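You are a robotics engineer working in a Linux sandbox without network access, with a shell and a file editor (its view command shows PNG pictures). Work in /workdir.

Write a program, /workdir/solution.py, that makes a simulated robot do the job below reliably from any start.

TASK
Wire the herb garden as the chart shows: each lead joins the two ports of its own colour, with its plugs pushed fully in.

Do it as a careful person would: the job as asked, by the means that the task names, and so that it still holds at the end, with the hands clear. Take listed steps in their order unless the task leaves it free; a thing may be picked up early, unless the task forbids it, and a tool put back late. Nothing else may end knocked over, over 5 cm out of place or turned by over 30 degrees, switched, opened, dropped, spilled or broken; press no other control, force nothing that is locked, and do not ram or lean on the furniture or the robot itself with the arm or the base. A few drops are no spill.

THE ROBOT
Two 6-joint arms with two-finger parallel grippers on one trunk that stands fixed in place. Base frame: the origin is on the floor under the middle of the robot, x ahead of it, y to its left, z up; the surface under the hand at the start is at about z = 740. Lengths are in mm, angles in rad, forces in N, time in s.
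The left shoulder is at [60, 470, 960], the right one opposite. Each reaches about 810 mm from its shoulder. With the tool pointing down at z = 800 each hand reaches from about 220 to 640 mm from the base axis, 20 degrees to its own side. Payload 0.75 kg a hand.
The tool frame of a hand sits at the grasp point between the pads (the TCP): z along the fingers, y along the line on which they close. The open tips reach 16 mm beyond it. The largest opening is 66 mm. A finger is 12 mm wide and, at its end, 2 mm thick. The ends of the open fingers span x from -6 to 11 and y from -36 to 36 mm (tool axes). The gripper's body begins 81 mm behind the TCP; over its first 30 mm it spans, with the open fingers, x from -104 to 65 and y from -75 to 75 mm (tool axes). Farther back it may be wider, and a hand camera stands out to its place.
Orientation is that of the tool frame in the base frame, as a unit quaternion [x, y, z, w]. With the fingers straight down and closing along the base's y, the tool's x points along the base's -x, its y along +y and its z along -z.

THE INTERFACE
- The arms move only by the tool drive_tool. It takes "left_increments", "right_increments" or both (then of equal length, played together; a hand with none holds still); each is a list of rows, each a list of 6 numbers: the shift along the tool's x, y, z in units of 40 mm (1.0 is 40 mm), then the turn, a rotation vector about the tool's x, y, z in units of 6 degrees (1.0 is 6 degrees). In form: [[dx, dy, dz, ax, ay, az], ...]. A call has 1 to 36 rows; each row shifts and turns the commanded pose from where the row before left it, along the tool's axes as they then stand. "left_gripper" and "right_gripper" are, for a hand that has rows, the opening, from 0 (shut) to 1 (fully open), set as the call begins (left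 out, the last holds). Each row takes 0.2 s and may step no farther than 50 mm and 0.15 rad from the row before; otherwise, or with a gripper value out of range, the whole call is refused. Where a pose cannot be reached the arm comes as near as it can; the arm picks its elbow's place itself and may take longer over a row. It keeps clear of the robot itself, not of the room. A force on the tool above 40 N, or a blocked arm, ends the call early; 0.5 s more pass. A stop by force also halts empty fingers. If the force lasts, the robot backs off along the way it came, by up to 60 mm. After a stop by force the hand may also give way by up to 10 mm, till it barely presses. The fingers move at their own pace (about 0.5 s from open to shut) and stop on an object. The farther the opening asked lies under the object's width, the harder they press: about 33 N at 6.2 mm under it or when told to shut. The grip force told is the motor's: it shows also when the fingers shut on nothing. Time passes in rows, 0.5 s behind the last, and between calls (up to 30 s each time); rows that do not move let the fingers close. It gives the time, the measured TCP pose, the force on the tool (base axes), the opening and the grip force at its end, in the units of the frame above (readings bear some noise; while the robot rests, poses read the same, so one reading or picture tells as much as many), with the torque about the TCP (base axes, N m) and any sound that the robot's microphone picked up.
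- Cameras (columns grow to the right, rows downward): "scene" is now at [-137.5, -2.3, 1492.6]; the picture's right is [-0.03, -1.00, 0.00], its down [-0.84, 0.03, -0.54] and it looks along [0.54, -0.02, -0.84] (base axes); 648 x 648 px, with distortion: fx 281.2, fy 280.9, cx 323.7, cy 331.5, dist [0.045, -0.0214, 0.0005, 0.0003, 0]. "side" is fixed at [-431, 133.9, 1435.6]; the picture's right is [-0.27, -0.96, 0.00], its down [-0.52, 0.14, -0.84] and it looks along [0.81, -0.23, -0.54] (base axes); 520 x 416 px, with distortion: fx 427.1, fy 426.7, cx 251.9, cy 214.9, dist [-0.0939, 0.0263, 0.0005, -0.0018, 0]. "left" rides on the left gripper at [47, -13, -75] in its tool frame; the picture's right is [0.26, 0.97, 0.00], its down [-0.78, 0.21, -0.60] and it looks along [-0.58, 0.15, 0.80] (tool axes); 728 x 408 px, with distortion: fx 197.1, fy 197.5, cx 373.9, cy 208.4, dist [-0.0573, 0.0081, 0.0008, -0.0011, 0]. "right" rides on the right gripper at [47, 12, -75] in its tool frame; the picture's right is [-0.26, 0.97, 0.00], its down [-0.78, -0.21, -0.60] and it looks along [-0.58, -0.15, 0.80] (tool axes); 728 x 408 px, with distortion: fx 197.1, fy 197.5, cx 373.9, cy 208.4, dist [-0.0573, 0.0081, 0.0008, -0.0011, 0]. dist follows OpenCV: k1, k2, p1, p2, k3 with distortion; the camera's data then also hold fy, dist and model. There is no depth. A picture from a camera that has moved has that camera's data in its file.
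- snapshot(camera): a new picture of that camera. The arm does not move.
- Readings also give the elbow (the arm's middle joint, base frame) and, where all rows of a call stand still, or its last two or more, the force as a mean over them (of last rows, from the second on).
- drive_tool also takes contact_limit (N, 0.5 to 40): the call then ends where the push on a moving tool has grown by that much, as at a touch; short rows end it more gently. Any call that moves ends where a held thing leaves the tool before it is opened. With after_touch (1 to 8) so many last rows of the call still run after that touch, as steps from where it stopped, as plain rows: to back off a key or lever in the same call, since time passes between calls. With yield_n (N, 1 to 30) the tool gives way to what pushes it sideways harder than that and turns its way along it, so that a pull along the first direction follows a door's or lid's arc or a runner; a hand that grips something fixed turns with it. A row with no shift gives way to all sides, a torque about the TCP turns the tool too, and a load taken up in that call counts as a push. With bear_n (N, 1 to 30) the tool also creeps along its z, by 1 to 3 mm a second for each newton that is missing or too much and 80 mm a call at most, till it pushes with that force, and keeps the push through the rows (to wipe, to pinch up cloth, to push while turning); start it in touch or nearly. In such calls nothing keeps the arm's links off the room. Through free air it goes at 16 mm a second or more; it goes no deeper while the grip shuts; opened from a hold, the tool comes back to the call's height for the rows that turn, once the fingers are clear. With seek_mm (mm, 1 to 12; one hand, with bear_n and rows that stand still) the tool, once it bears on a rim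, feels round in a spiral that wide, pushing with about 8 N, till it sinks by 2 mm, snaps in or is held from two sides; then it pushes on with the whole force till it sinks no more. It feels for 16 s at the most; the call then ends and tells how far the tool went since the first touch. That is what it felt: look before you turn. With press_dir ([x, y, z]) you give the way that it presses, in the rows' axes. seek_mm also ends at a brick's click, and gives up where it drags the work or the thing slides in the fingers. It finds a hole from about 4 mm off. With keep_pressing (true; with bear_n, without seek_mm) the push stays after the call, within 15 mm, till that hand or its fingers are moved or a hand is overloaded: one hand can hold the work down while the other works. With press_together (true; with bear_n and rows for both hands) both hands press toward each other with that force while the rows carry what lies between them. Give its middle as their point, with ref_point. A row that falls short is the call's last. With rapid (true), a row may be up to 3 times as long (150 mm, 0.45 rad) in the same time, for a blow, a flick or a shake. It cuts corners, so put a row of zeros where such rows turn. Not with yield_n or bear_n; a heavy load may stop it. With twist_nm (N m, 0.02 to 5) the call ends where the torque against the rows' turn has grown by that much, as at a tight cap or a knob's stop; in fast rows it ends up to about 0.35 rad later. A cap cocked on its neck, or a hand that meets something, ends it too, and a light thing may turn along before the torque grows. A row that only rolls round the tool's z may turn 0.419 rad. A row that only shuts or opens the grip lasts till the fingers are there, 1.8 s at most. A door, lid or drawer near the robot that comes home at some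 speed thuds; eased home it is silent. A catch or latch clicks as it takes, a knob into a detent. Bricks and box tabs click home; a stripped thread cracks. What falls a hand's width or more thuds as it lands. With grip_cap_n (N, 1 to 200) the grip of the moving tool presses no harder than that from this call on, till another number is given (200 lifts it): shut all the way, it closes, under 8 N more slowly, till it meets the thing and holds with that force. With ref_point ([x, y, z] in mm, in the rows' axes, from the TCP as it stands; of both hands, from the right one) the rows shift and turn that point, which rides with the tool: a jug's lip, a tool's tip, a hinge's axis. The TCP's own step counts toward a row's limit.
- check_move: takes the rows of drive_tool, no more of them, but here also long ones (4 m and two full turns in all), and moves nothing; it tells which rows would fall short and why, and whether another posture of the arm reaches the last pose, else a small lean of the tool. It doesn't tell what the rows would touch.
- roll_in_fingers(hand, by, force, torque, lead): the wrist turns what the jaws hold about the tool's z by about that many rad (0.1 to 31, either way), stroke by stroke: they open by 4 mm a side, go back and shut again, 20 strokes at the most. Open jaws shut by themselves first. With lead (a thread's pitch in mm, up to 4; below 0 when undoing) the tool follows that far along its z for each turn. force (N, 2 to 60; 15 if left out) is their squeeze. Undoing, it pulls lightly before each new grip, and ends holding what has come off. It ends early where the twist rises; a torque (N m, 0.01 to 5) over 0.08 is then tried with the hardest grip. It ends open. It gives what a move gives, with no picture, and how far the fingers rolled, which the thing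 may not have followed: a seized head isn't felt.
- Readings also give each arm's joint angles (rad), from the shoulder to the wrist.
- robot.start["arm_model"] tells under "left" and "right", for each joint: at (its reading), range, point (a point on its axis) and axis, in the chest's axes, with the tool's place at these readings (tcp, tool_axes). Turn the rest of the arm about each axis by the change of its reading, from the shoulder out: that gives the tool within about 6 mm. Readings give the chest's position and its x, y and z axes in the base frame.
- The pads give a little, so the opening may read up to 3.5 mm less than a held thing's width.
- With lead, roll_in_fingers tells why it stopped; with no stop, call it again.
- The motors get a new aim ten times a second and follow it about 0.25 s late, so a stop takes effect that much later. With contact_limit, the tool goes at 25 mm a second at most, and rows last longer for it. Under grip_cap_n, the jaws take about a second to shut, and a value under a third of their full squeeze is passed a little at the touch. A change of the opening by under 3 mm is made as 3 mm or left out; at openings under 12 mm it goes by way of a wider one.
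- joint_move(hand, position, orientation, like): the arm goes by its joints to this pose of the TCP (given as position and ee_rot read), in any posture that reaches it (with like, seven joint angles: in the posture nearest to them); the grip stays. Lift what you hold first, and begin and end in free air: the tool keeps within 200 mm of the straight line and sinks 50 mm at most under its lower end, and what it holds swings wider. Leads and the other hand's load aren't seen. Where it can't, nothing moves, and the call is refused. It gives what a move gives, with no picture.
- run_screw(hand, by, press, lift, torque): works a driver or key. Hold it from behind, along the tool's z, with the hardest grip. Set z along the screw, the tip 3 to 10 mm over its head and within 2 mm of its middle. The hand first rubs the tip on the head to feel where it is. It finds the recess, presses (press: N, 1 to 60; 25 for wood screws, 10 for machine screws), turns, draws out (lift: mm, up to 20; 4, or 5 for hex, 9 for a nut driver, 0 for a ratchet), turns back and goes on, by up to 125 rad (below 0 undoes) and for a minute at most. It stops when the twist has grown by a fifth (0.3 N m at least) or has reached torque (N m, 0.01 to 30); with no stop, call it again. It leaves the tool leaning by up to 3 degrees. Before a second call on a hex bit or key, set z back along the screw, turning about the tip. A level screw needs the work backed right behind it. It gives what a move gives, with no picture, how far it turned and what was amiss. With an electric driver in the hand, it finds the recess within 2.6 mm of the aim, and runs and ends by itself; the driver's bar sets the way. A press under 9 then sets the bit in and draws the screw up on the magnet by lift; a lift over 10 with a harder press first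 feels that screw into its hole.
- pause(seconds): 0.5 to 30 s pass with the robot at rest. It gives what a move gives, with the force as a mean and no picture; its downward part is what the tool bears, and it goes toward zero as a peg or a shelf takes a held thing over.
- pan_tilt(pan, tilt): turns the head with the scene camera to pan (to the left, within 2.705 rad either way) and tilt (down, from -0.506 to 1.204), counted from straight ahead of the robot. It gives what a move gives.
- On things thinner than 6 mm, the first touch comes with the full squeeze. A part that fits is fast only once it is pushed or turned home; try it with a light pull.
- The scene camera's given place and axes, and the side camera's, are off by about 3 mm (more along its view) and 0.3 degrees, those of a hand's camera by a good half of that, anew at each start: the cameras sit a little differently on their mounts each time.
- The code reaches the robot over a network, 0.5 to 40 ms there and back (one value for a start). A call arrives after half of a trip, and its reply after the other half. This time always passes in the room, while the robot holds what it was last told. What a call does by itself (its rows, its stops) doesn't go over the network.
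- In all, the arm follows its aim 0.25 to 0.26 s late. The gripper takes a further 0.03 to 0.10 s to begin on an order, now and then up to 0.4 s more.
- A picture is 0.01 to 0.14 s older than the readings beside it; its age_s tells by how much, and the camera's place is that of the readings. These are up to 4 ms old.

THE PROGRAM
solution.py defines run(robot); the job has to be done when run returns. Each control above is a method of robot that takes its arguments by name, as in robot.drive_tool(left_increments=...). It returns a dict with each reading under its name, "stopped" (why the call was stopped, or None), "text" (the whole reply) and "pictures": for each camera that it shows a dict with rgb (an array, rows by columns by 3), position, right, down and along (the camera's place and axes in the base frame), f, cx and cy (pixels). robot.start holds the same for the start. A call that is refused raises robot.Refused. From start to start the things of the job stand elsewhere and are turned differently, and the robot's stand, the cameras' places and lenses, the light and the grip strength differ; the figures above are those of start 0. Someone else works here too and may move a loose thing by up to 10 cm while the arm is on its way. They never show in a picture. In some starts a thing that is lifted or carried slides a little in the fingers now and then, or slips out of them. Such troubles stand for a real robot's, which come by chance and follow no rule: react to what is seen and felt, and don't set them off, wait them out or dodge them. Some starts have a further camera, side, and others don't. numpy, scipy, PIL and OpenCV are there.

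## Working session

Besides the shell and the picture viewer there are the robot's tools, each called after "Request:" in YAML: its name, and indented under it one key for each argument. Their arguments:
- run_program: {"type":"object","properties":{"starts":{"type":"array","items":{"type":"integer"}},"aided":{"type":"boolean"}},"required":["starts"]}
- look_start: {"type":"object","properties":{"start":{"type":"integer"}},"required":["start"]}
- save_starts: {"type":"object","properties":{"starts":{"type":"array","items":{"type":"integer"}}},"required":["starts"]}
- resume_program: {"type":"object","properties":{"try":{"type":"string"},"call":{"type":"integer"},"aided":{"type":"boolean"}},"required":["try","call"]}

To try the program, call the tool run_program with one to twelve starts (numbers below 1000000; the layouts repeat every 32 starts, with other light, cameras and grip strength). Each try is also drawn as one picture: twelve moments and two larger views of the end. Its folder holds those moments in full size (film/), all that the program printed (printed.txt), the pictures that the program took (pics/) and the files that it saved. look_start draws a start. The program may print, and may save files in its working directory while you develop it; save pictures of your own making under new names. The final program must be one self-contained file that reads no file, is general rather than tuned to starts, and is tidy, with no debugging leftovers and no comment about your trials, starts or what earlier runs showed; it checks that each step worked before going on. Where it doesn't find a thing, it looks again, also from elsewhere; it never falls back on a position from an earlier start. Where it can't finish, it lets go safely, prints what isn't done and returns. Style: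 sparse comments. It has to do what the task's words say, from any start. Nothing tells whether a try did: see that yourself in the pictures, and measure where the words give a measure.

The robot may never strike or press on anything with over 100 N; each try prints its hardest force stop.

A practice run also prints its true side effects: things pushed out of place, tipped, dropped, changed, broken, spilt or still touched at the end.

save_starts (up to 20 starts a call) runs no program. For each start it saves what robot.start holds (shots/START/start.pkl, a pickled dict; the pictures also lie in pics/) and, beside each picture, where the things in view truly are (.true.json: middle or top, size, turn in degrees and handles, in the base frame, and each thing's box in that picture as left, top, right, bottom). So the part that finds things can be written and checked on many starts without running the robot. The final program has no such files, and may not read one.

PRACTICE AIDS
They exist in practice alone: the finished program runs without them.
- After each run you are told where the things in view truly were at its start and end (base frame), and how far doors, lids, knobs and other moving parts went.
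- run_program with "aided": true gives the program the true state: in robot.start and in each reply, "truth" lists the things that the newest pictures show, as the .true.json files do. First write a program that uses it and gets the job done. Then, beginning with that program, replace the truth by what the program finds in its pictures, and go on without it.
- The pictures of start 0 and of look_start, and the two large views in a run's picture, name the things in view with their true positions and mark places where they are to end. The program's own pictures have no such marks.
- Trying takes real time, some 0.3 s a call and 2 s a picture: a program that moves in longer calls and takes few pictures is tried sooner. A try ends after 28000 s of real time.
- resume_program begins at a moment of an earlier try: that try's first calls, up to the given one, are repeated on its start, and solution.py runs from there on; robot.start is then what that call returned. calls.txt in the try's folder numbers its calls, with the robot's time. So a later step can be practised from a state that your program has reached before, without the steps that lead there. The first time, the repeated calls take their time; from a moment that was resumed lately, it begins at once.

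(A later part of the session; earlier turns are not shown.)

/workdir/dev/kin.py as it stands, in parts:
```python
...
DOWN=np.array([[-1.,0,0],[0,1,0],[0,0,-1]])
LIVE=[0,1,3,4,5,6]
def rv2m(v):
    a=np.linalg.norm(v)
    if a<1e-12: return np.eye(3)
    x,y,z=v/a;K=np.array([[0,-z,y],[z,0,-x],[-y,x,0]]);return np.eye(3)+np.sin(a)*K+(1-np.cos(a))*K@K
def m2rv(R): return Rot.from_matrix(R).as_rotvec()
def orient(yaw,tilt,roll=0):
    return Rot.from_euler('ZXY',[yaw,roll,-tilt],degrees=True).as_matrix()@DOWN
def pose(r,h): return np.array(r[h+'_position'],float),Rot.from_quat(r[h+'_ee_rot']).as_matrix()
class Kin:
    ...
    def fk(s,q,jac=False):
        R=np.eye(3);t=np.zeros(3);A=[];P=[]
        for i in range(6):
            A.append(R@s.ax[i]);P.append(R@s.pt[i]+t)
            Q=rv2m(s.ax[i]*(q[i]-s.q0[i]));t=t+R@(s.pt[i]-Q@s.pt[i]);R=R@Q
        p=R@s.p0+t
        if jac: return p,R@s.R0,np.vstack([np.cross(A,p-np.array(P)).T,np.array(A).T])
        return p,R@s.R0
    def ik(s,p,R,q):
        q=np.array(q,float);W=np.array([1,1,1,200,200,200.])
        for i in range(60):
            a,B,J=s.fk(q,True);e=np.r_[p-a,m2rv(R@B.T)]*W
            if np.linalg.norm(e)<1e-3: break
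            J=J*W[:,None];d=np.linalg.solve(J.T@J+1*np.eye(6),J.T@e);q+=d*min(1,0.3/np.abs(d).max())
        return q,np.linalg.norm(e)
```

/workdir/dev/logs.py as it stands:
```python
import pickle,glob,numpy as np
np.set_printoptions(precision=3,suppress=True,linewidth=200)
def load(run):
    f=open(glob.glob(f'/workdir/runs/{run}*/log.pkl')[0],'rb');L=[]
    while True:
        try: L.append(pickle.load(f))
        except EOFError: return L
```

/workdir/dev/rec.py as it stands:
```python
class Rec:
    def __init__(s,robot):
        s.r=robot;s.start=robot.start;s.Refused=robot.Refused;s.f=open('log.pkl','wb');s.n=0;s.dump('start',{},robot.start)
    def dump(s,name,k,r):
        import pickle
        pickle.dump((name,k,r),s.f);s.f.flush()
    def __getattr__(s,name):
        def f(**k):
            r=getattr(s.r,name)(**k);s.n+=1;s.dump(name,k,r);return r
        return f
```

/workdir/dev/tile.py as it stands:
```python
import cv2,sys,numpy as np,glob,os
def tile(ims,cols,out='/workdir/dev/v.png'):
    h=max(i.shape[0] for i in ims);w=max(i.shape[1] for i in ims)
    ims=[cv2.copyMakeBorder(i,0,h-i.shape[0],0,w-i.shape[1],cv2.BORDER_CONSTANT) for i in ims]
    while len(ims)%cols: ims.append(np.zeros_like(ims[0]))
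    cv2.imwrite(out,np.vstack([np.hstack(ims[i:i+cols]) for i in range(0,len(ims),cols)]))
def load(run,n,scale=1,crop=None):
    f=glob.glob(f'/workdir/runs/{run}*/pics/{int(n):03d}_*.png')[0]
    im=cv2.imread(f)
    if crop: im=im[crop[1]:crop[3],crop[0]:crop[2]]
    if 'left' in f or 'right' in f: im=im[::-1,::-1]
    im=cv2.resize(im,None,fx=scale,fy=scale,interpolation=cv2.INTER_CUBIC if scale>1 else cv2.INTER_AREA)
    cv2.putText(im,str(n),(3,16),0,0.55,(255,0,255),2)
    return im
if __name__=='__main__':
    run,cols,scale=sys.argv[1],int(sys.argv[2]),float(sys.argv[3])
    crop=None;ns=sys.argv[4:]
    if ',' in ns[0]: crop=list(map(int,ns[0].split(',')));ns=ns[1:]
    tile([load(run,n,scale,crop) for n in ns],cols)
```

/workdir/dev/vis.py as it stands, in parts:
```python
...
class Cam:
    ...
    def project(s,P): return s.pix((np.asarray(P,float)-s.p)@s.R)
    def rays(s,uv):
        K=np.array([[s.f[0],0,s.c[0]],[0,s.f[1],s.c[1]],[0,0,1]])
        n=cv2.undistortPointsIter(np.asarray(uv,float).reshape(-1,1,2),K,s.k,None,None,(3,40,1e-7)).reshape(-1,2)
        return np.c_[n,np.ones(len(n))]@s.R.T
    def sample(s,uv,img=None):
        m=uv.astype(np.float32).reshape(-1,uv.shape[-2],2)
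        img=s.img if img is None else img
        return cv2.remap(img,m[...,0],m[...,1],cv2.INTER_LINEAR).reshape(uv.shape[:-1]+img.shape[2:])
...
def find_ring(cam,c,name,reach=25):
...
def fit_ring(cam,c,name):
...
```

```bash
cd /workdir/dev; cat >> vis.py <<'E'
TABLE=np.array([181.,158.,118.])
TINT={'red':0.85-0.16j,'orange':0.40+0.44j,'yellow':0.02+0.72j,'green':-0.66+0.25j,'blue':-0.48-0.82j}
R_BODY,L_BODY,R_PIN,L_PIN=7.,28.,3.,26.
def logc(rgb):
    l=np.log(rgb+10);return (l[...,0]-l[...,1])+1j*(l[...,1]-l[...,2])
def member(z,name):
    u=z/TINT[name];w=0.33 if name in('orange','yellow') else 0.5
    lo=0.5 if name=='blue' else 0.3
    return (np.clip((u.real-lo)/(0.8-lo),0,1)*np.clip(1.8-np.abs(np.angle(u))/w*1.3,0,1)).astype(np.float32)
def outline(o,c,a,r=R_BODY,lo=-L_BODY/2,hi=L_BODY/2,n=12):
    v=o-c;s=v@a;e=v-s*a;rho=np.linalg.norm(e);e=e/rho;f=np.cross(a,e);p0=np.arccos(min(r/rho,0.999))
    rim=lambda ph,t:c+np.multiply.outer(t+0*ph,a)+r*(np.outer(np.cos(ph),e)+np.outer(np.sin(ph),f))
    u=(np.arange(n)+0.5)/n;near,far=p0*(2*u-1),-p0-u*(2*np.pi-2*p0)
    return [rim(np.full(n,-p0),lo+(hi-lo)*u),rim(far if s>hi else near,hi),rim(np.full(n,p0),hi+(lo-hi)*u),rim((far if s<lo else near)[::-1],lo)]
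E
cat > a7.py <<'E'
from logs import *;from vis import *;import json,glob
from tile import tile
from scipy.optimize import least_squares
def pic(run,n):
    f=glob.glob(f'../runs/{run}*/pics/{n:03d}_*.png')[0];p=json.load(open(f[:-3]+'json'));p['rgb']=cv2.imread(f)[...,::-1];return p
def edges(cam,m,uv,nrm,w):
    t=np.arange(-w-3,w+3.01,0.25);pts=uv[:,None]+nrm[:,None]*t[:,None]
    M=cam.sample(pts,m);I=cam.sample(pts);k=8
    cs=np.cumsum(M,1);sc=(2*cs[:,12:-12]-cs[:,:-24]-cs[:,24:])/12
    j=(sc-0.02*abs(t[12:-12])).argmax(1);q=sc[np.arange(len(j)),j]
    idx=j[:,None]+12+np.arange(-10,11);J=I[np.arange(len(j))[:,None],idx]
    u=J[:,0]-J[:,-1];wv=np.clip(((J-J[:,-1:])*u[:,None]).sum(-1)/((u*u).sum(-1)[:,None]+1e-6),0,1)
    d=t[j+12]+(wv.sum(1)-10.5)*0.25
    return uv+nrm*d[:,None],q
ims=[]
for run,n,name,c,yaw in[('004',18,'red',(385,-365,747),-95),('004',21,'red',(385,-365,747),-95),('004',21,'blue',(377,-454,747),-82),('004',35,'yellow',(332,-436,747),-83),('004',35,'green',(311,-293,747),-88),('004',10,'yellow',(424,-47,747),52)]:
    cam=Cam(pic(run,n));z=logc(cam.img);g=np.stack(np.broadcast_arrays(np.linspace(300,420,20)[:,None],np.linspace(-400,0,60)[None],740.),-1).reshape(-1,3)
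    uv=cam.project(g);uv=uv[(uv>0).all(1)&(uv<[727,407]).all(1)];z0=np.median(cam.sample(uv[None])[0],0);m=member(z-logc(z0),name)
    dt=cv2.distanceTransform((m>0.5).astype(np.uint8),2,5);u0=cam.project(np.array([c],float))[0];yy,xx=np.mgrid[:408,:728];dt[np.hypot(xx-u0[0],yy-u0[1])>50]=0
    v,u=np.unravel_index(dt.argmax(),dt.shape);d=cam.rays([(u,v)])[0];x=np.r_[cam.p+d*(747-cam.p[2])/d[2],np.radians(yaw),0,28]
    def geo(x): return x[:3],np.array([np.cos(x[3])*np.cos(x[4]),np.sin(x[3])*np.cos(x[4]),np.sin(x[4])])
    def pts(x): return [cam.project(s) for s in outline(cam.p,*geo(x),lo=-x[5]/2,hi=x[5]/2)]
    for w in(10,6,3,2,2):
        S=pts(x);uv=np.vstack(S);T=np.vstack([np.gradient(s,axis=0) for s in S]);N=T[:,::-1]*[1,-1];N/=np.linalg.norm(N,axis=1)[:,None]
        N*=np.sign(((uv-uv.mean(0))*N).sum(1))[:,None]
        E,q=edges(cam,m,uv,N,w);ok=q>0.4
        o=least_squares(lambda x:np.r_[((np.vstack(pts(x))-E)*N).sum(1)[ok],x[4]*10,(x[5]-28)/10],x,loss='soft_l1',f_scale=0.3,x_scale=[1,1,1,.03,.03,1]);x=o.x
    print(n,name,x[:3].round(1),np.degrees(x[3:5]).round(1),x[5].round(1),ok.sum(),np.median(abs(o.fun)).round(2))
    im=cv2.resize(cam.img.astype(np.uint8)[...,::-1],None,fx=5,fy=5,interpolation=cv2.INTER_CUBIC)
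    for s in pts(x)+[cam.project(s) for s in outline(cam.p,*geo(x),r=3,lo=x[5]/2,hi=x[5]/2+26)]:
        for p in s: cv2.circle(im,(int(p[0]*5+2),int(p[1]*5+2)),1,(255,0,255),-1)
    u=cam.project((x[:3]+10*geo(x)[1])[None])[0].astype(int)*5;im=cv2.copyMakeBorder(im,300,300,300,300,0)
    ims.append(im[u[1]+150:u[1]+450,u[0]+10:u[0]+590][::-1,::-1])
tile(ims,3)
E
python3 a7.py
```

```text
18 red [ 388.6 -360.3  741.7] [-93.6  -0.1] 38.4 31 0.16
21 red [ 388.  -364.   741.1] [-96.5   4.4] 28.1 44 0.08
21 blue [ 377.8 -453.3  741.3] [-79.8   0.2] 34.0 27 0.22
35 yellow [ 328.3 -438.7  743.4] [-84.6  -4. ] 29.9 42 0.21
35 green [ 305.7 -287.5  745.1] [-85.4   6.1] 18.8 36 0.13
10 yellow [421.5 -54.4 739.3] [52.9 -1.8] 28.5 44 0.09
```

View /workdir/dev/v.png

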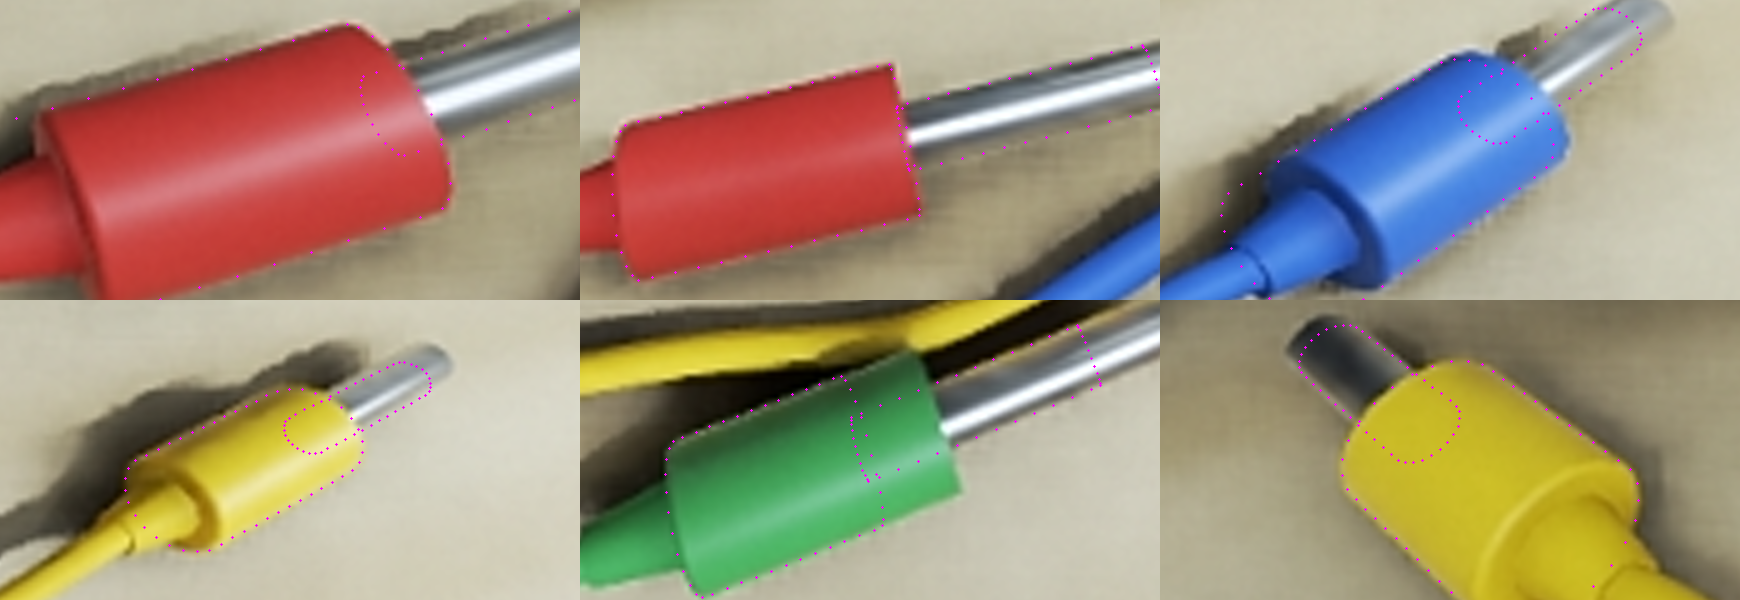

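```bash
cd /workdir/dev; cat > a8.py <<'E'
from vis import *;import pickle,json
from tile import tile
np.set_printoptions(precision=1,suppress=True,linewidth=200)
ims=[]
for s in range(12):
    st=pickle.load(open(f'../shots/{s}/start.pkl','rb'));o=[]
    for h in('left','right'):
        k=Kin(st,h);c=Cam(st['pictures'][h]);p,R=k.p0,k.R0
        o+=[R.T@(c.p-p),(R.T@c.R)[:,2]*100,c.f,c.c]
        if h=='right':
            uv=c.project(p+np.array([[x,y,16] for x in(-6,6) for y in(-33,33)])@R.T)
            im=cv2.resize(c.img.astype(np.uint8)[120:220,280:480,::-1],None,fx=3,fy=3,interpolation=cv2.INTER_CUBIC)
            for u in uv: cv2.circle(im,(int((u[0]-280)*3+1),int((u[1]-120)*3+1)),2,(255,0,255),-1)
            ims.append((255*(im/255.)**0.6).astype(np.uint8))
    print(s,*o)
tile(ims,3)
E
python3 a8.py
```

```text
0 [ 47.8 -12.9 -75.5] [-57.6  15.2  80.3] [197.1 197.5] [373.9 208.4] [ 47.6  10.9 -73.5] [-57.5 -15.4  80.3] [197.1 197.5] [373.9 208.4]
1 [ 47.5 -13.  -75.4] [-57.5  15.3  80.4] [197.1 197.5] [373.9 208.4] [ 47.8  11.  -73.5] [-57.6 -15.2  80.3] [197.1 197.5] [373.9 208.4]
2 [ 47.8 -12.8 -75.7] [-57.6  15.4  80.3] [197.1 197.5] [373.9 208.4] [ 47.7  11.  -73.5] [-57.6 -15.1  80.3] [197.1 197.5] [373.9 208.4]
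3 [ 47.6 -12.8 -75.5] [-57.6  15.3  80.3] [197.1 197.5] [373.9 208.4] [ 47.6  10.8 -73.3] [-57.6 -15.2  80.3] [197.1 197.5] [373.9 208.4]
4 [ 47.7 -13.1 -75.5] [-57.7  15.1  80.2] [197.1 197.5] [373.9 208.4] [ 47.7  10.8 -73.3] [-57.7 -15.4  80.2] [197.1 197.5] [373.9 208.4]
5 [ 47.8 -12.8 -75.9] [-57.7  15.2  80.3] [197.1 197.5] [373.9 208.4] [ 47.8  11.2 -73.7] [-57.7 -15.3  80.3] [197.1 197.5] [373.9 208.4]
6 [ 47.7 -12.9 -75.6] [-57.7  15.3  80.2] [197.1 197.5] [373.9 208.4] [ 47.8  11.  -73.6] [-57.7 -15.2  80.2] [197.1 197.5] [373.9 208.4]
7 [ 47.7 -13.1 -75.7] [-57.6  15.1  80.3] [197.1 197.5] [373.9 208.4] [ 47.6  10.6 -73.6] [-57.6 -15.4  80.3] [197.1 197.5] [373.9 208.4]
8 [ 47.6 -13.  -75.7] [-57.6  15.3  80.3] [197.1 197.5] [373.9 208.4] [ 47.7  10.9 -73.7] [-57.6 -15.3  80.3] [197.1 197.5] [373.9 208.4]
9 [ 47.2 -12.7 -75.6] [-57.6  15.4  80.2] [197.1 197.5] [373.9 208.4] [ 47.5  11.  -73.7] [-57.7 -15.1  80.3] [197.1 197.5] [373.9 208.4]
10 [ 47.6 -12.8 -75.6] [-57.7  15.2  80.3] [197.1 197.5] [373.9 208.4] [ 47.7  10.8 -73.6] [-57.7 -15.4  80.2] [197.1 197.5] [373.9 208.4]
11 [ 47.7 -13.  -75.7] [-57.7  15.3  80.3] [197.1 197.5] [373.9 208.4] [ 47.8  11.  -73.5] [-57.7 -15.3  80.2] [197.1 197.5] [373.9 208.4]
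```

View /workdir/dev/v.png

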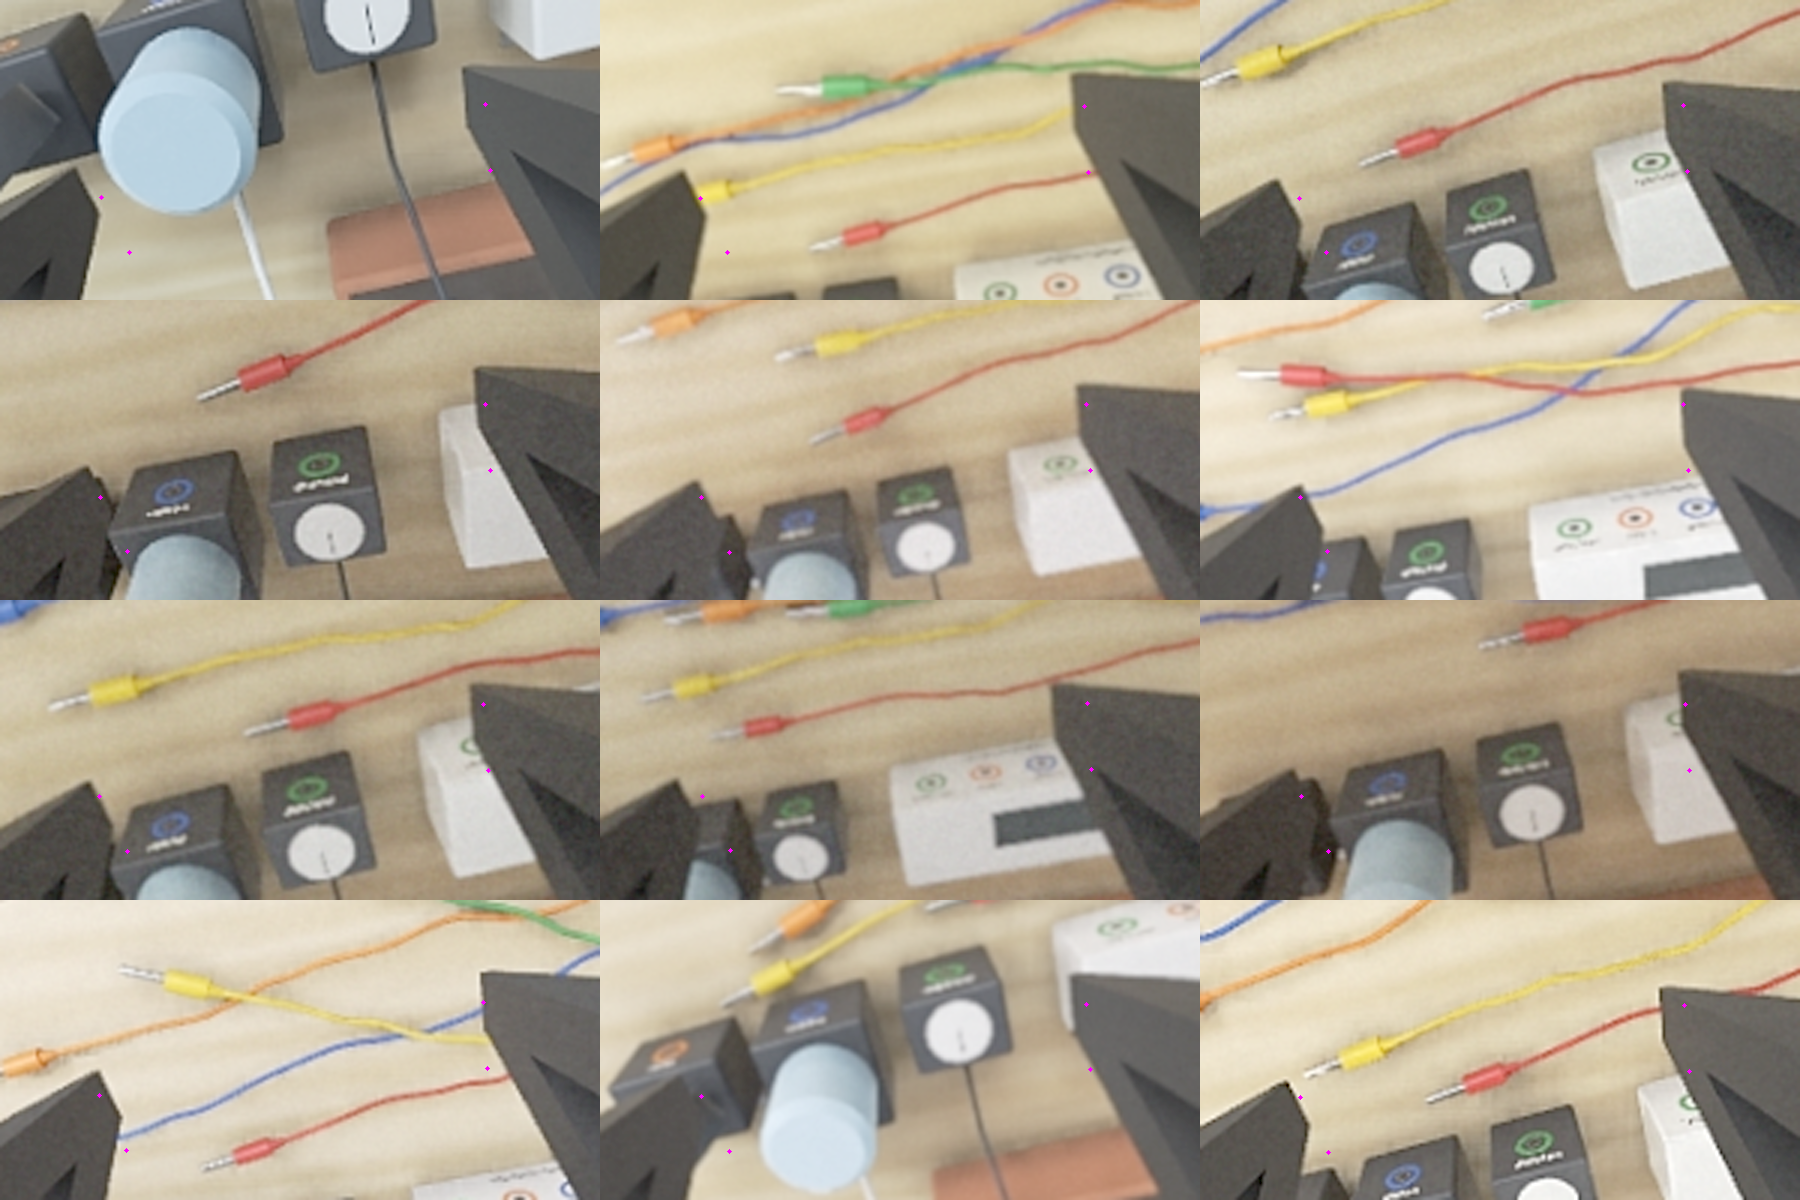

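```bash
cd /workdir/dev; cat >> vis.py <<'E'
def unit(v): return v/np.linalg.norm(v,axis=-1,keepdims=True)
def lying_score(cam,m,C,yaw):
    a=np.stack([np.cos(yaw),np.sin(yaw),0*yaw],-1)[None,:,None];C=C[:,None,None]
    f=unit(np.cross(a,cam.p-C))
    def at(t,l): 
        t,l=[v.reshape(-1,1) for v in np.meshgrid(t,l)]
        return cam.sample(cam.project(C+a*t+f*l),m)
    body=at([-11,-4,4,11],[-4.5,0,4.5]).mean(-1)
    side=at([-11,-4,4,11],[-10.5,10.5]).mean(-1)
    tail=at([-20,-26,-34],[0]).mean(-1);neck=at([-28,-36],[-7,7]).mean(-1);pin=at([24,32,40],[-3,0,3]).mean(-1)
    return body-0.7*side-0.4*neck+0.3*tail-0.5*pin
def find_lying(cam,m,xs,ys,z,count=2):
    G=np.stack(np.broadcast_arrays(xs[:,None],ys[None],z),-1).astype(float);step=xs[1]-xs[0]
    v=ndi.gaussian_filter(cam.sample(cam.project(G),m),5/step);out=[]
    for k in range(count+4):
        i=np.unravel_index(v.argmax(),v.shape)
        if v[i]<0.2: break
        c,yaw=G[i],0.
        for span,turn,n in((9,np.pi,24),(3,0.25,7)):
            g=np.linspace(-span,span,7);C=c+np.stack(np.broadcast_arrays(g[:,None],g[None],0.),-1).reshape(-1,3)
            Y=yaw+np.linspace(-turn,turn,n,endpoint=turn<3);S=lying_score(cam,m,C,Y)
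            a,b=np.unravel_index(S.argmax(),S.shape);c,yaw=C[a],Y[b]
        v[np.linalg.norm(G-G[i],axis=-1)<18]=0
        out.append((S.max(),c,np.array([np.cos(yaw),np.sin(yaw),0.])))
    keep=[]
    for o in sorted(out,key=lambda o:-o[0]):
        if all(np.linalg.norm(o[1]-k[1])>25 for k in keep): keep.append(o)
    return keep[:count]
def edges(cam,m,uv,nrm,w):
    t=np.arange(-w-3,w+3.01,0.25);pts=uv[:,None]+nrm[:,None]*t[:,None]
    M=cam.sample(pts,m);I=cam.sample(pts)
    cs=np.cumsum(M,1);sc=(2*cs[:,12:-12]-cs[:,:-24]-cs[:,24:])/12
    j=(sc-0.02*abs(t[12:-12])).argmax(1);row=np.arange(len(j));q=sc[row,j]
    J=I[row[:,None],j[:,None]+12+np.arange(-10,11)]
    u=J[:,0]-J[:,-1];wv=np.clip(((J-J[:,-1:])*u[:,None]).sum(-1)/((u*u).sum(-1)[:,None]+1e-6),0,1)
    return uv+nrm*(t[j+12]+(wv.sum(1)-10.5)*0.25)[:,None],q
def fit_plug(cam,m,c,a,stiff=5.):
    from scipy.optimize import least_squares
    s=unit(np.cross([0,0,1.],a));u=np.cross(a,s);x=np.zeros(5)
    geo=lambda x:(c+x[:3],unit(a+s*x[3]/30+u*x[4]/30))
    pts=lambda x:[cam.project(v) for v in outline(cam.p,*geo(x))]
    for w in(7,4,2,2):
        S=pts(x);uv=np.vstack(S);N=unit(np.vstack([np.gradient(v,axis=0) for v in S])[:,::-1]*[1,-1])
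        N*=np.sign(((uv-uv.mean(0))*N).sum(1))[:,None]
        E,q=edges(cam,m,uv,N,w);ok=q>0.4
        if ok.sum()<16: return None
        o=least_squares(lambda x:np.r_[((np.vstack(pts(x))-E)*N).sum(1)[ok],x[4]*stiff/30,x[2]/20],x,loss='soft_l1',f_scale=0.3);x=o.x
    return (*geo(x),(abs(o.fun[:-2])<0.7).sum()/len(ok))
def table_tint(cam,x0=300,x1=420):
    g=np.stack(np.broadcast_arrays(np.linspace(x0,x1,30)[:,None],np.linspace(-600,400,200)[None],740.),-1).reshape(-1,3)
    uv=cam.project(g);uv=uv[(uv>0).all(1)&(uv<np.array(cam.img.shape[1::-1])-1).all(1)]
    px=cam.sample(uv[None])[0];z=logc(px);ok=(px.mean(1)>70)&(abs(z-logc(TABLE))<0.25)
    return np.median(z[ok].real)+1j*np.median(z[ok].imag)
E
cat > arm.py <<'E'
from kin import *
HALF=np.array([.004,.018,.006,.004,.003,.003])
class Arm:
    def __init__(s,robot,name):
        s.robot,s.name=robot,name;s.kin=Kin(robot.start,name);s.q=s.kin.q0
        s.read(robot.start);s.cmd=s.q.copy();s.cp,s.cR=s.p,s.R;s.mid=np.array([0,-.008,0,0,0,0.])
    def read(s,r):
        s.last=r;s.p,s.R=pose(r,s.name);s.opening=r[s.name+'_opening']
        s.q=s.kin.ik(s.p,s.R,np.array(r[s.name+'_joint angles'])[LIVE])[0]
    def play(s,qs,still=0,**k):
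        rows=[];q0=s.q
        for q in qs:
            p,R=s.kin.fk(q);rows.append(list(s.cR.T@(p-s.cp)/40)+list(np.degrees(m2rv(s.cR.T@R))/6));s.cp,s.cR,s.cmd=p,R,q
        rows+=[[0.]*6]*still
        if 'grip' in k: k[s.name+'_gripper']=k.pop('grip')/66
        for i in range(0,len(rows),36):
            r=s.robot.drive_tool(**{s.name+'_increments':rows[i:i+36]},**k);s.read(r)
            if r['stopped'] or 'out of reach' in r['text']: print('STOP',r['stopped'],r['text'].split('\n')[-5:]);return False
        d=s.q-q0;moved=abs(d)>0.003
        s.mid=np.where(moved,s.cmd-s.q-np.sign(d)*HALF,s.mid)
        return True
    def line(s,p,R,step=20,ang=0.1):
        p0,R0=s.p,s.R;rv=m2rv(R@R0.T);n=int(max(1,np.ceil(np.linalg.norm(p-p0)/step),np.ceil(np.linalg.norm(rv)/ang)))
        qs=[s.q]
        for t in np.arange(1,n+1)/n:
            q,e=s.kin.ik(p0+t*(p-p0),rv2m(rv*t)@R0,qs[-1]);qs.append(q)
        return qs
    def follow(s,qs,still=0,**k):
        lag=s.cmd-s.q;out=[]
        for a,b in zip(qs[:-1],qs[1:]):
            d=b-a;lag=np.where(abs(d)>0.0004,s.mid+np.sign(d)*HALF,lag);out.append(b+lag)
        return s.play(out,still,**k)
    def go(s,p,R,step=20,**k): return s.follow(s.line(np.array(p,float),R,step),**k)
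    def settle(s,p,R,tol=0.4,tries=4,step=5):
        for i in range(tries):
            s.go(p,R,step,still=1);e=s.p-p
            print('   settle',e.round(1),np.degrees(m2rv(s.R@R.T)).round(1),((s.cmd-s.q)*1000).round())
            if np.linalg.norm(e)<tol: break
E
cat > build.py <<'E'
import sys,re
src=''.join(open('/workdir/dev/'+f).read()+'\n' for f in sys.argv[1:])
src=re.sub(r'(?m)^from (kin|vis|arm) import \*\n','',src)
open('/workdir/solution.py','w').write(src)
E
cat > e1.py <<'E'
def run(robot):
    robot=Rec(robot);A=Arm(robot,'right');name='red'
    def snap(tag=''):
        r=robot.snapshot(camera=A.name);cam=Cam(r['pictures'][A.name])
        T=[t for t in r.get('truth',[]) if t['name']==name+' plug']
        print(tag,'pic',robot.n,'tcp',A.p,'open',A.opening,'F',A.last[A.name+'_force'],[(t['centre'],t['yaw'],t['tilt']) for t in T if np.linalg.norm(A.p-t['centre'])<120]);return cam
    c=np.array([385,-359,747.]);a=np.array([0,-1.,0]);tilt=30
    def grasp(c,a,up):
        R=orient(np.degrees(np.arctan2(a[1],a[0])),tilt);tip=R@[11,0,16.]
        return c+a*(-3)+[0,0,up-7]-tip,R
    p,R=grasp(c,a,50);A.go(p+[0,0,60],R);A.go(p,R,grip=36,still=1)
    z0=None
    for up in(20,8,None):
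        cam=snap()
        if z0 is None: z0=table_tint(cam)
        m=member(logc(cam.img)-z0,name);g=np.arange(-50,50,1.5)
        sc,c,a=find_lying(cam,m,c[0]+g,c[1]+g,c[2],1)[0];print('found',sc,c,a)
        c,a,q=fit_plug(cam,m,c,a);print('fit',c,a,q);a=unit(a*[1,1,0])
        if up: p,R=grasp(c,a,up);A.settle(p,R,1.,2,10)
    for up in(3,0,-2,-4):
        p,R=grasp(c,a,up);A.go(p,R,3,still=1,grip=26);print('down',up,(A.p-p).round(1),((A.cmd-A.q)*1000).round(),A.last['right_force'])
    snap('down')
    A.play([],still=5,grip=0);snap('shut')
    A.go(A.p+[0,0,50],A.R,10,still=1);snap('lifted')
    R=orient(0,tilt);port=np.array([455,-110,777.])
    off=A.R.T@(c-p)
    off=R@(orient(np.degrees(np.arctan2(a[1],a[0])),tilt).T@(c-p))+[44,0,0]
    A.go(port-off+[-70,0,30],R);snap('carried')
    for gap in(40,20,10,4):
        A.settle(port-off+[-gap,0,0],R)
        cam=snap('gap %d'%gap);v,c1=find_ring(cam,port,name);f=fit_ring(cam,c1,name) if c1 is not None else None
        print('ring',v,c1,f and (f[0],len(f[1]),f[2]))
        if f and len(f[1])>50: port=f[0]
    robot.snapshot(camera='scene');robot.snapshot(camera='side')
E
python3 build.py kin.py vis.py arm.py rec.py e1.py
```

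```text
(no output)
```

Request:
run_program:
  starts: [0]
  aided: true

```text
start 0: the program ran to its end; ended at 38 s after 40 calls; force stops 1, the hardest at 49 N; side effects: hg red lead b is still touched; picture: runs/006_start0/film.png
truly, at the start (base frame, mm): red lead middle [387.0, -70.0, 743.0]; red plug middle [376.0, 230.0, 747.0], turned 1.0 degrees; red plug middle [385.0, -369.0, 747.0], turned 175.0 degrees; yellow lead middle [341.0, -231.0, 745.0]; yellow plug middle [426.0, -44.0, 747.0], turned 142.0 degrees; yellow plug middle [332.0, -440.0, 747.0], turned 7.0 degrees; green lead middle [332.0, -101.0, 745.0]; green plug middle [339.0, 96.0, 747.0], turned 10.0 degrees; green plug middle [311.0, -297.0, 747.0], turned -178.0 degrees; blue lead middle [329.0, -175.0, 743.0]; blue plug middle [286.0, 108.0, 747.0], turned 8.0 degrees; blue plug middle [377.0, -458.0, 747.0], turned -172.0 degrees; orange lead middle [250.0, -66.0, 743.0]; orange plug middle [253.0, 250.0, 747.0], turned 0.0 degrees; orange plug middle [245.0, -382.0, 747.0], turned 179.0 degrees
truly, at the end (base frame, mm): red lead middle [370.0, -6.0, 750.0]; red plug middle [370.0, 255.0, 747.0], turned -11.0 degrees; red plug middle [416.0, -108.0, 774.0], turned -163.0 degrees; yellow lead middle [349.0, -232.0, 745.0]; yellow plug middle [428.0, -37.0, 747.0], turned -26.0 degrees; yellow plug middle [330.0, -440.0, 747.0], turned -175.0 degrees; green lead middle [333.0, -101.0, 745.0]; green plug middle [343.0, 98.0, 747.0], turned -175.0 degrees; green plug middle [313.0, -298.0, 747.0], turned -1.0 degrees; blue lead middle [330.0, -175.0, 743.0]; blue plug middle [286.0, 108.0, 747.0], turned 8.0 degrees; blue plug middle [377.0,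 -458.0, 747.0], turned -173.0 degrees; orange lead middle [250.0, -66.0, 743.0]; orange plug middle [253.0, 250.0, 747.0], turned 0.0 degrees; orange plug middle [245.0, -382.0, 747.0], turned 179.0 degrees
hut pic 14 tcp [ 382.9 -357.9  759.6] open 12.5 F [0.6, 3.2, 2.9] [([380.0, -368.0, 747.0], 172.0, 90)]
lifted pic 16 tcp [ 381.6 -357.1  820.4] open 13.4 F [0.1, -1.1, -9.8] [([379.0, -368.0, 808.0], -178.0, 90)]
carried pic 18 tcp [ 334.5 -109.7  811.4] open 13.4 F [-4.1, -8.8, 4.0] [([344.0, -109.0, 800.0], -165.0, 93)]
   settle [ 0.1 -0.9 -0.2] [ 0.4 -0.  -0. ] [ -6.  41. -13. -28. -32.  41.]
   settle [-1.3  0.8 -0.7] [-0.1  0.5  0.2] [  2.  40. -11. -35. -25.  51.]
   settle [ 1.8 -0.5  0.9] [-0.1 -0.3 -0.3] [ -5.   4.   4. -38. -30.  52.]
   settle [-0.5  0.8 -0.1] [ 0.1 -0.1  0. ] [ -1.   3.   1. -25. -35.  39.]
gap 40 pic 23 tcp [ 369.  -109.2  785.3] open 13.4 F [4.2, 8.6, -7.1] [([379.0, -108.0, 774.0], -160.0, 94)]
ring 0.1777201 [ 455.  -111.5  778.5] (array([ 457.17974866, -111.45329879,  777.95728385]), 45, np.float64(0.043869890792527615))
   settle [ 1.1 -1.2 -0.5] [ 0.3 -0.  -0.5] [ -5.  40. -13. -28. -32.  36.]
   settle [-0.   0.9 -0.7] [-0.2 -0.   0.4] [  1.  37. -10. -27. -27.  43.]
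   settle [ 0.4 -0.4 -1.1] [-0.   0.1 -0.4] [ -6.   0.   5. -30. -35.  46.]
   settle [-0.1  0.  -1.2] [-0.2  0.1  0.2] [  1.   1.   3. -37. -32.  44.]
gap 20 pic 28 tcp [ 389.4 -110.   784.2] open 13.4 F [4.6, 5.3, -6.0] [([399.0, -109.0, 773.0], -164.0, 94)]
ring 0.17715892 [ 455.   -112.25  778.5 ] (array([ 457.16382168, -111.68155284,  777.53456164]), 43, np.float64(0.0338426273697435))
   settle [-0.6 -1.5 -1.1] [-0.  -0.  -0.4] [ -7.  40. -15. -22. -32.  33.]
   settle [0.3 0.9 0.3] [ 0.1 -0.  -0.1] [ -7.  39. -12. -24. -32.  32.]
   settle [ 0.6  0.5 -0.5] [-0.3  0.2  0.6] [ -5.   1.   4. -40. -31.  53.]
   settle [1.  0.5 0.4] [-0.1 -0.5 -0. ] [ -1.   2.   2. -34. -30.  46.]
gap 10 pic 33 tcp [ 400.5 -109.5  785.8] open 13.4 F [5.5, 5.8, -6.3] [([411.0, -109.0, 775.0], -164.0, 95)]
ring 0.16034694 [ 455.   -112.25  778.5 ] (array([ 456.55017993, -111.62183791,  777.92622555]), 38, np.float64(0.04154319211588108))
   settle [ 0.6 -1.9 -0.7] [ 0.  -0.  -0.1] [ -6.  41. -17. -21. -31.  35.]
   settle [-0.2  1.9 -0.3] [ 0.4 -0.  -0. ] [  1.  39. -15. -21. -21.  31.]
   settle [-0.2  0.2 -0.9] [ 0.1  0.3 -0.2] [ -6.   0.   1. -32. -27.  42.]
   settle [0.5 0.8 0.3] [-0.  -0.3  0.1] [ -1.   2.  -1. -33. -34.  43.]
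gap 4 pic 38 tcp [ 406.  -109.2  785.7] open 13.4 F [3.7, 5.2, -5.8] [([416.0, -108.0, 774.0], -163.0, 95)]
ring 0.16369286 [ 455.   -112.25  778.5 ] (array([ 456.87735466, -111.80072606,  777.6318376 ]), 40, np.float64(0.046511270467882025))
```

```bash
cd /workdir; head -22 runs/006_start0/printed.txt | cut -c1-420; python3 dev/tile.py 006 3 1.5 180,0,590,300 $(ls runs/006_start0/pics/*right.png | xargs -n1 basename | grep -v -e ^000 | cut -c1-3 | sed -n '1p;3,10p')
```

```text
 pic 3 tcp [ 387.3 -355.5  812.3] open 35.8 F [0.0, 1.1, 5.7] [([385.0, -369.0, 747.0], 175.0, 90)]
found 1.3 [ 384.5 -360.5  747. ] [-0.08323692 -0.99652979  0.        ]
fit [ 383.86044893 -360.39842974  742.54820626] [-0.08459767 -0.99639527  0.00630016] 0.875
   settle [ 0.4 -0.5 -0.1] [-0.1  0.1 -0.3] [-3. 14. -5.  5. -6.  2.]
 pic 5 tcp [ 384.4 -359.4  774.8] open 35.8 F [-7.7, -4.9, 5.6] [([385.0, -369.0, 747.0], 175.0, 90)]
found 1.2990748 [ 383.36044893 -362.39842974  742.54820626] [-0.08323692 -0.99652979  0.        ]
fit [ 384.20278781 -359.82978983  743.32762555] [-0.09856261 -0.99512298 -0.0039576 ] 0.8541666666666666
   settle [ 0.3 -0.6  0. ] [ 0.  -0.1 -0. ] [-1. 15. -6. -1. -4.  1.]
 pic 7 tcp [ 384.6 -359.   763.7] open 35.8 F [-9.7, -5.3, 6.0] [([385.0, -369.0, 747.0], 175.0, 90)]
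found 1.2860827 [ 383.20278781 -364.82978983  743.32762555] [-0.08323692 -0.99652979  0.        ]
fit [ 384.40840634 -359.66230961  743.27302853] [-0.10110753 -0.99486773 -0.003933  ] 0.8541666666666666
down 3 [ 0.5 -0.1  1.1] [ 4. 16. -6.  3. -7. -2.] [-10.7, -7.7, 8.9]
down 0 [ 0.8 -0.2  4. ] [ -3.  26.  -7.  13. -14.   1.] [-9.1, -3.1, 17.9]
down -2 [ 1.2 -0.3  5.9] [ -2.  31.  -6.  13. -25.  12.] [-13.9, -6.3, 23.3]
down -4 [ 1.4 -0.3  7.9] [ -0.  36.  -6.   2. -30.  15.] [-11.8, -6.2, 26.4]
down pic 12 tcp [ 386.  -358.5  759.5] open 27.2 F [-11.8, -6.2, 26.4] [([385.0, -369.0, 747.0], 175.0, 90)]
STOP stopped in row 1 (right hand): the force on the tool passed its limit at 49 N (the readings are from after the stop); the commanded pose is now the measured one ['chest position: [0.0, 0.2, 960.2]', 'chest axes: [[1.0, 0.0001, 0.0001], [-0.0001, 1.0, -0.0001], [-0.0001, 0.0001, 1.0]]', 'head pan, tilt: [-0.033, 1.002]', 'stops so far: 1, the hardest at 49 N', 'stopped in row 1 (right hand): the force on the tool
shut pic 14 tcp [ 382.9 -357.9  759.6] open 12.5 F [0.6, 3.2, 2.9] [([380.0, -368.0, 747.0], 172.0, 90)]
lifted pic 16 tcp [ 381.6 -357.1  820.4] open 13.4 F [0.1, -1.1, -9.8] [([379.0, -368.0, 808.0], -178.0, 90)]
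carried pic 18 tcp [ 334.5 -109.7  811.4] open 13.4 F [-4.1, -8.8, 4.0] [([344.0, -109.0, 800.0], -165.0, 93)]
   settle [ 0.1 -0.9 -0.2] [ 0.4 -0.  -0. ] [ -6.  41. -13. -28. -32.  41.]
   settle [-1.3  0.8 -0.7] [-0.1  0.5  0.2] [  2.  40. -11. -35. -25.  51.]
```

View /workdir/dev/v.png

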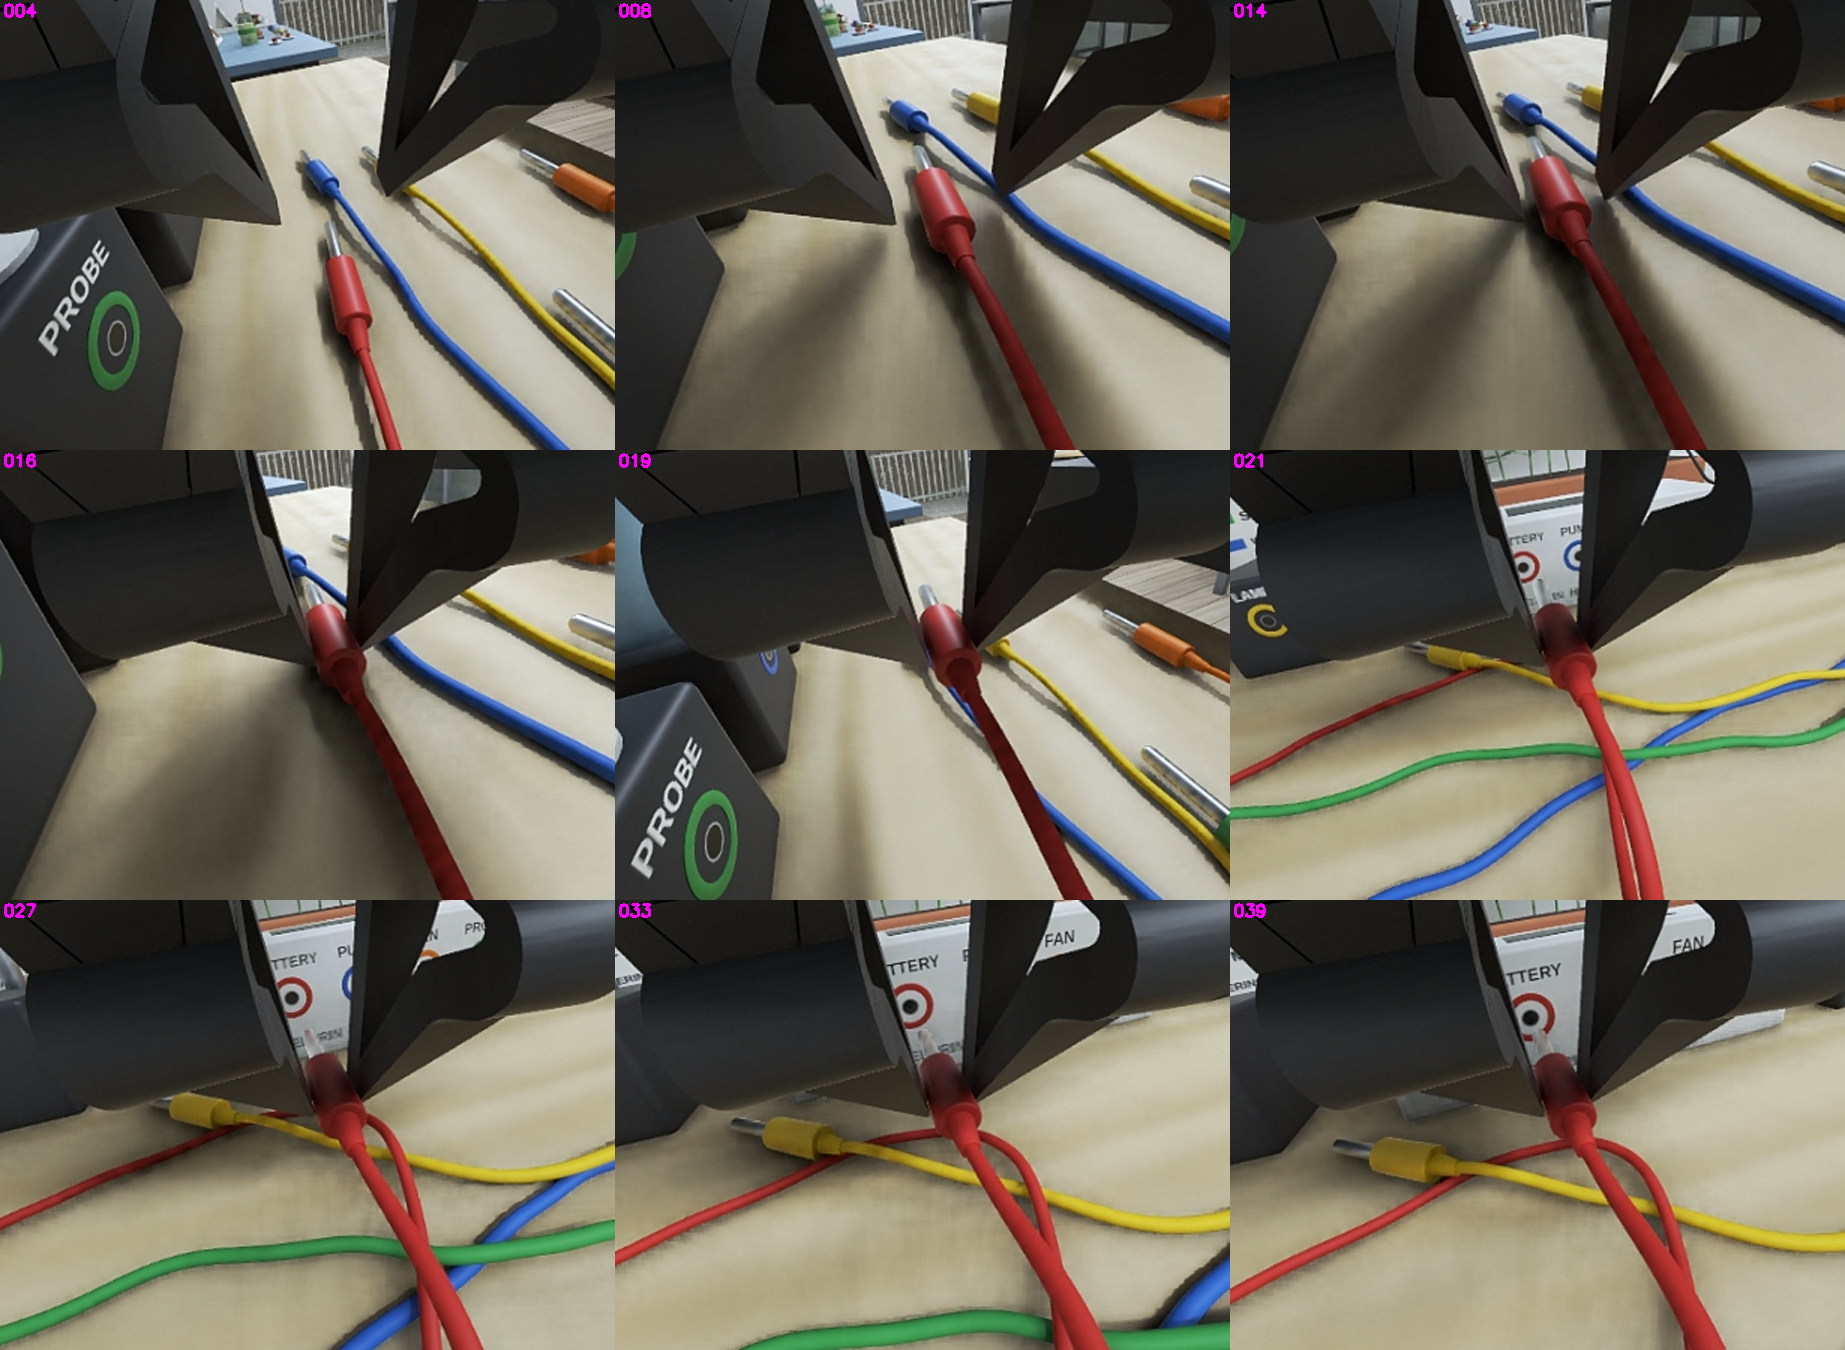

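```bash
cd /workdir/dev; cat > e2.py <<'E'
def run(robot):
    robot=Rec(robot);A=Arm(robot,'right');B=Arm(robot,'left');B.go([330,300,1000],DOWN)
    R=orient(0,30);A.go([380,-110,850],R);A.go([400,-110,800],R,still=3)
    q0=A.cmd.copy()
    for j,st in((0,.002),(1,.006),(2,.003),(4,.003)):
        o=[]
        for k in[1,2,3,4,5,6,5,4,3,2,1,0,-1,-2,-3,-4,-3,-2,-1,0,1,2]:
            q=q0.copy();q[j]+=k*st;A.play(list(np.linspace(A.cmd,q,3)[1:]),still=0);o.append('%d:%.1f'%(k*st*1000,(A.q[j]-q0[j])*1000))
        print(j,' '.join(o));A.play([q0],still=1)
    rng=np.random.default_rng(1);global HALF
    for ramp,half in((1,[2,16,4,2,2,2]),(4,[2,16,4,2,2,2]),(4,[3,18,6,4,3,3])):
        HALF=np.array(half)/1000;E=[]
        for t in range(4):
            A.go([370,-110,800],R);A.go([385,-110,800],R,5)
            for k in range(5):
                p=np.array([390+4*k,-110,800])+rng.uniform(-1,1,3)*[0,1,1]
                qs=A.line(p,R,100,1);d=qs[1]-qs[0];lag=np.where(abs(d)>0.0004,A.mid+np.sign(d)*HALF,A.cmd-A.q)
                A.play(list(np.linspace(A.cmd,qs[1]+lag,ramp+1)[1:]),still=0);E.append(A.p-p)
        E=np.array(E);print(ramp,half,E.mean(0).round(2),E.std(0).round(2),abs(E).max(0).round(1))
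E
python3 build.py kin.py arm.py rec.py e2.py
```

```text
(no output)
```

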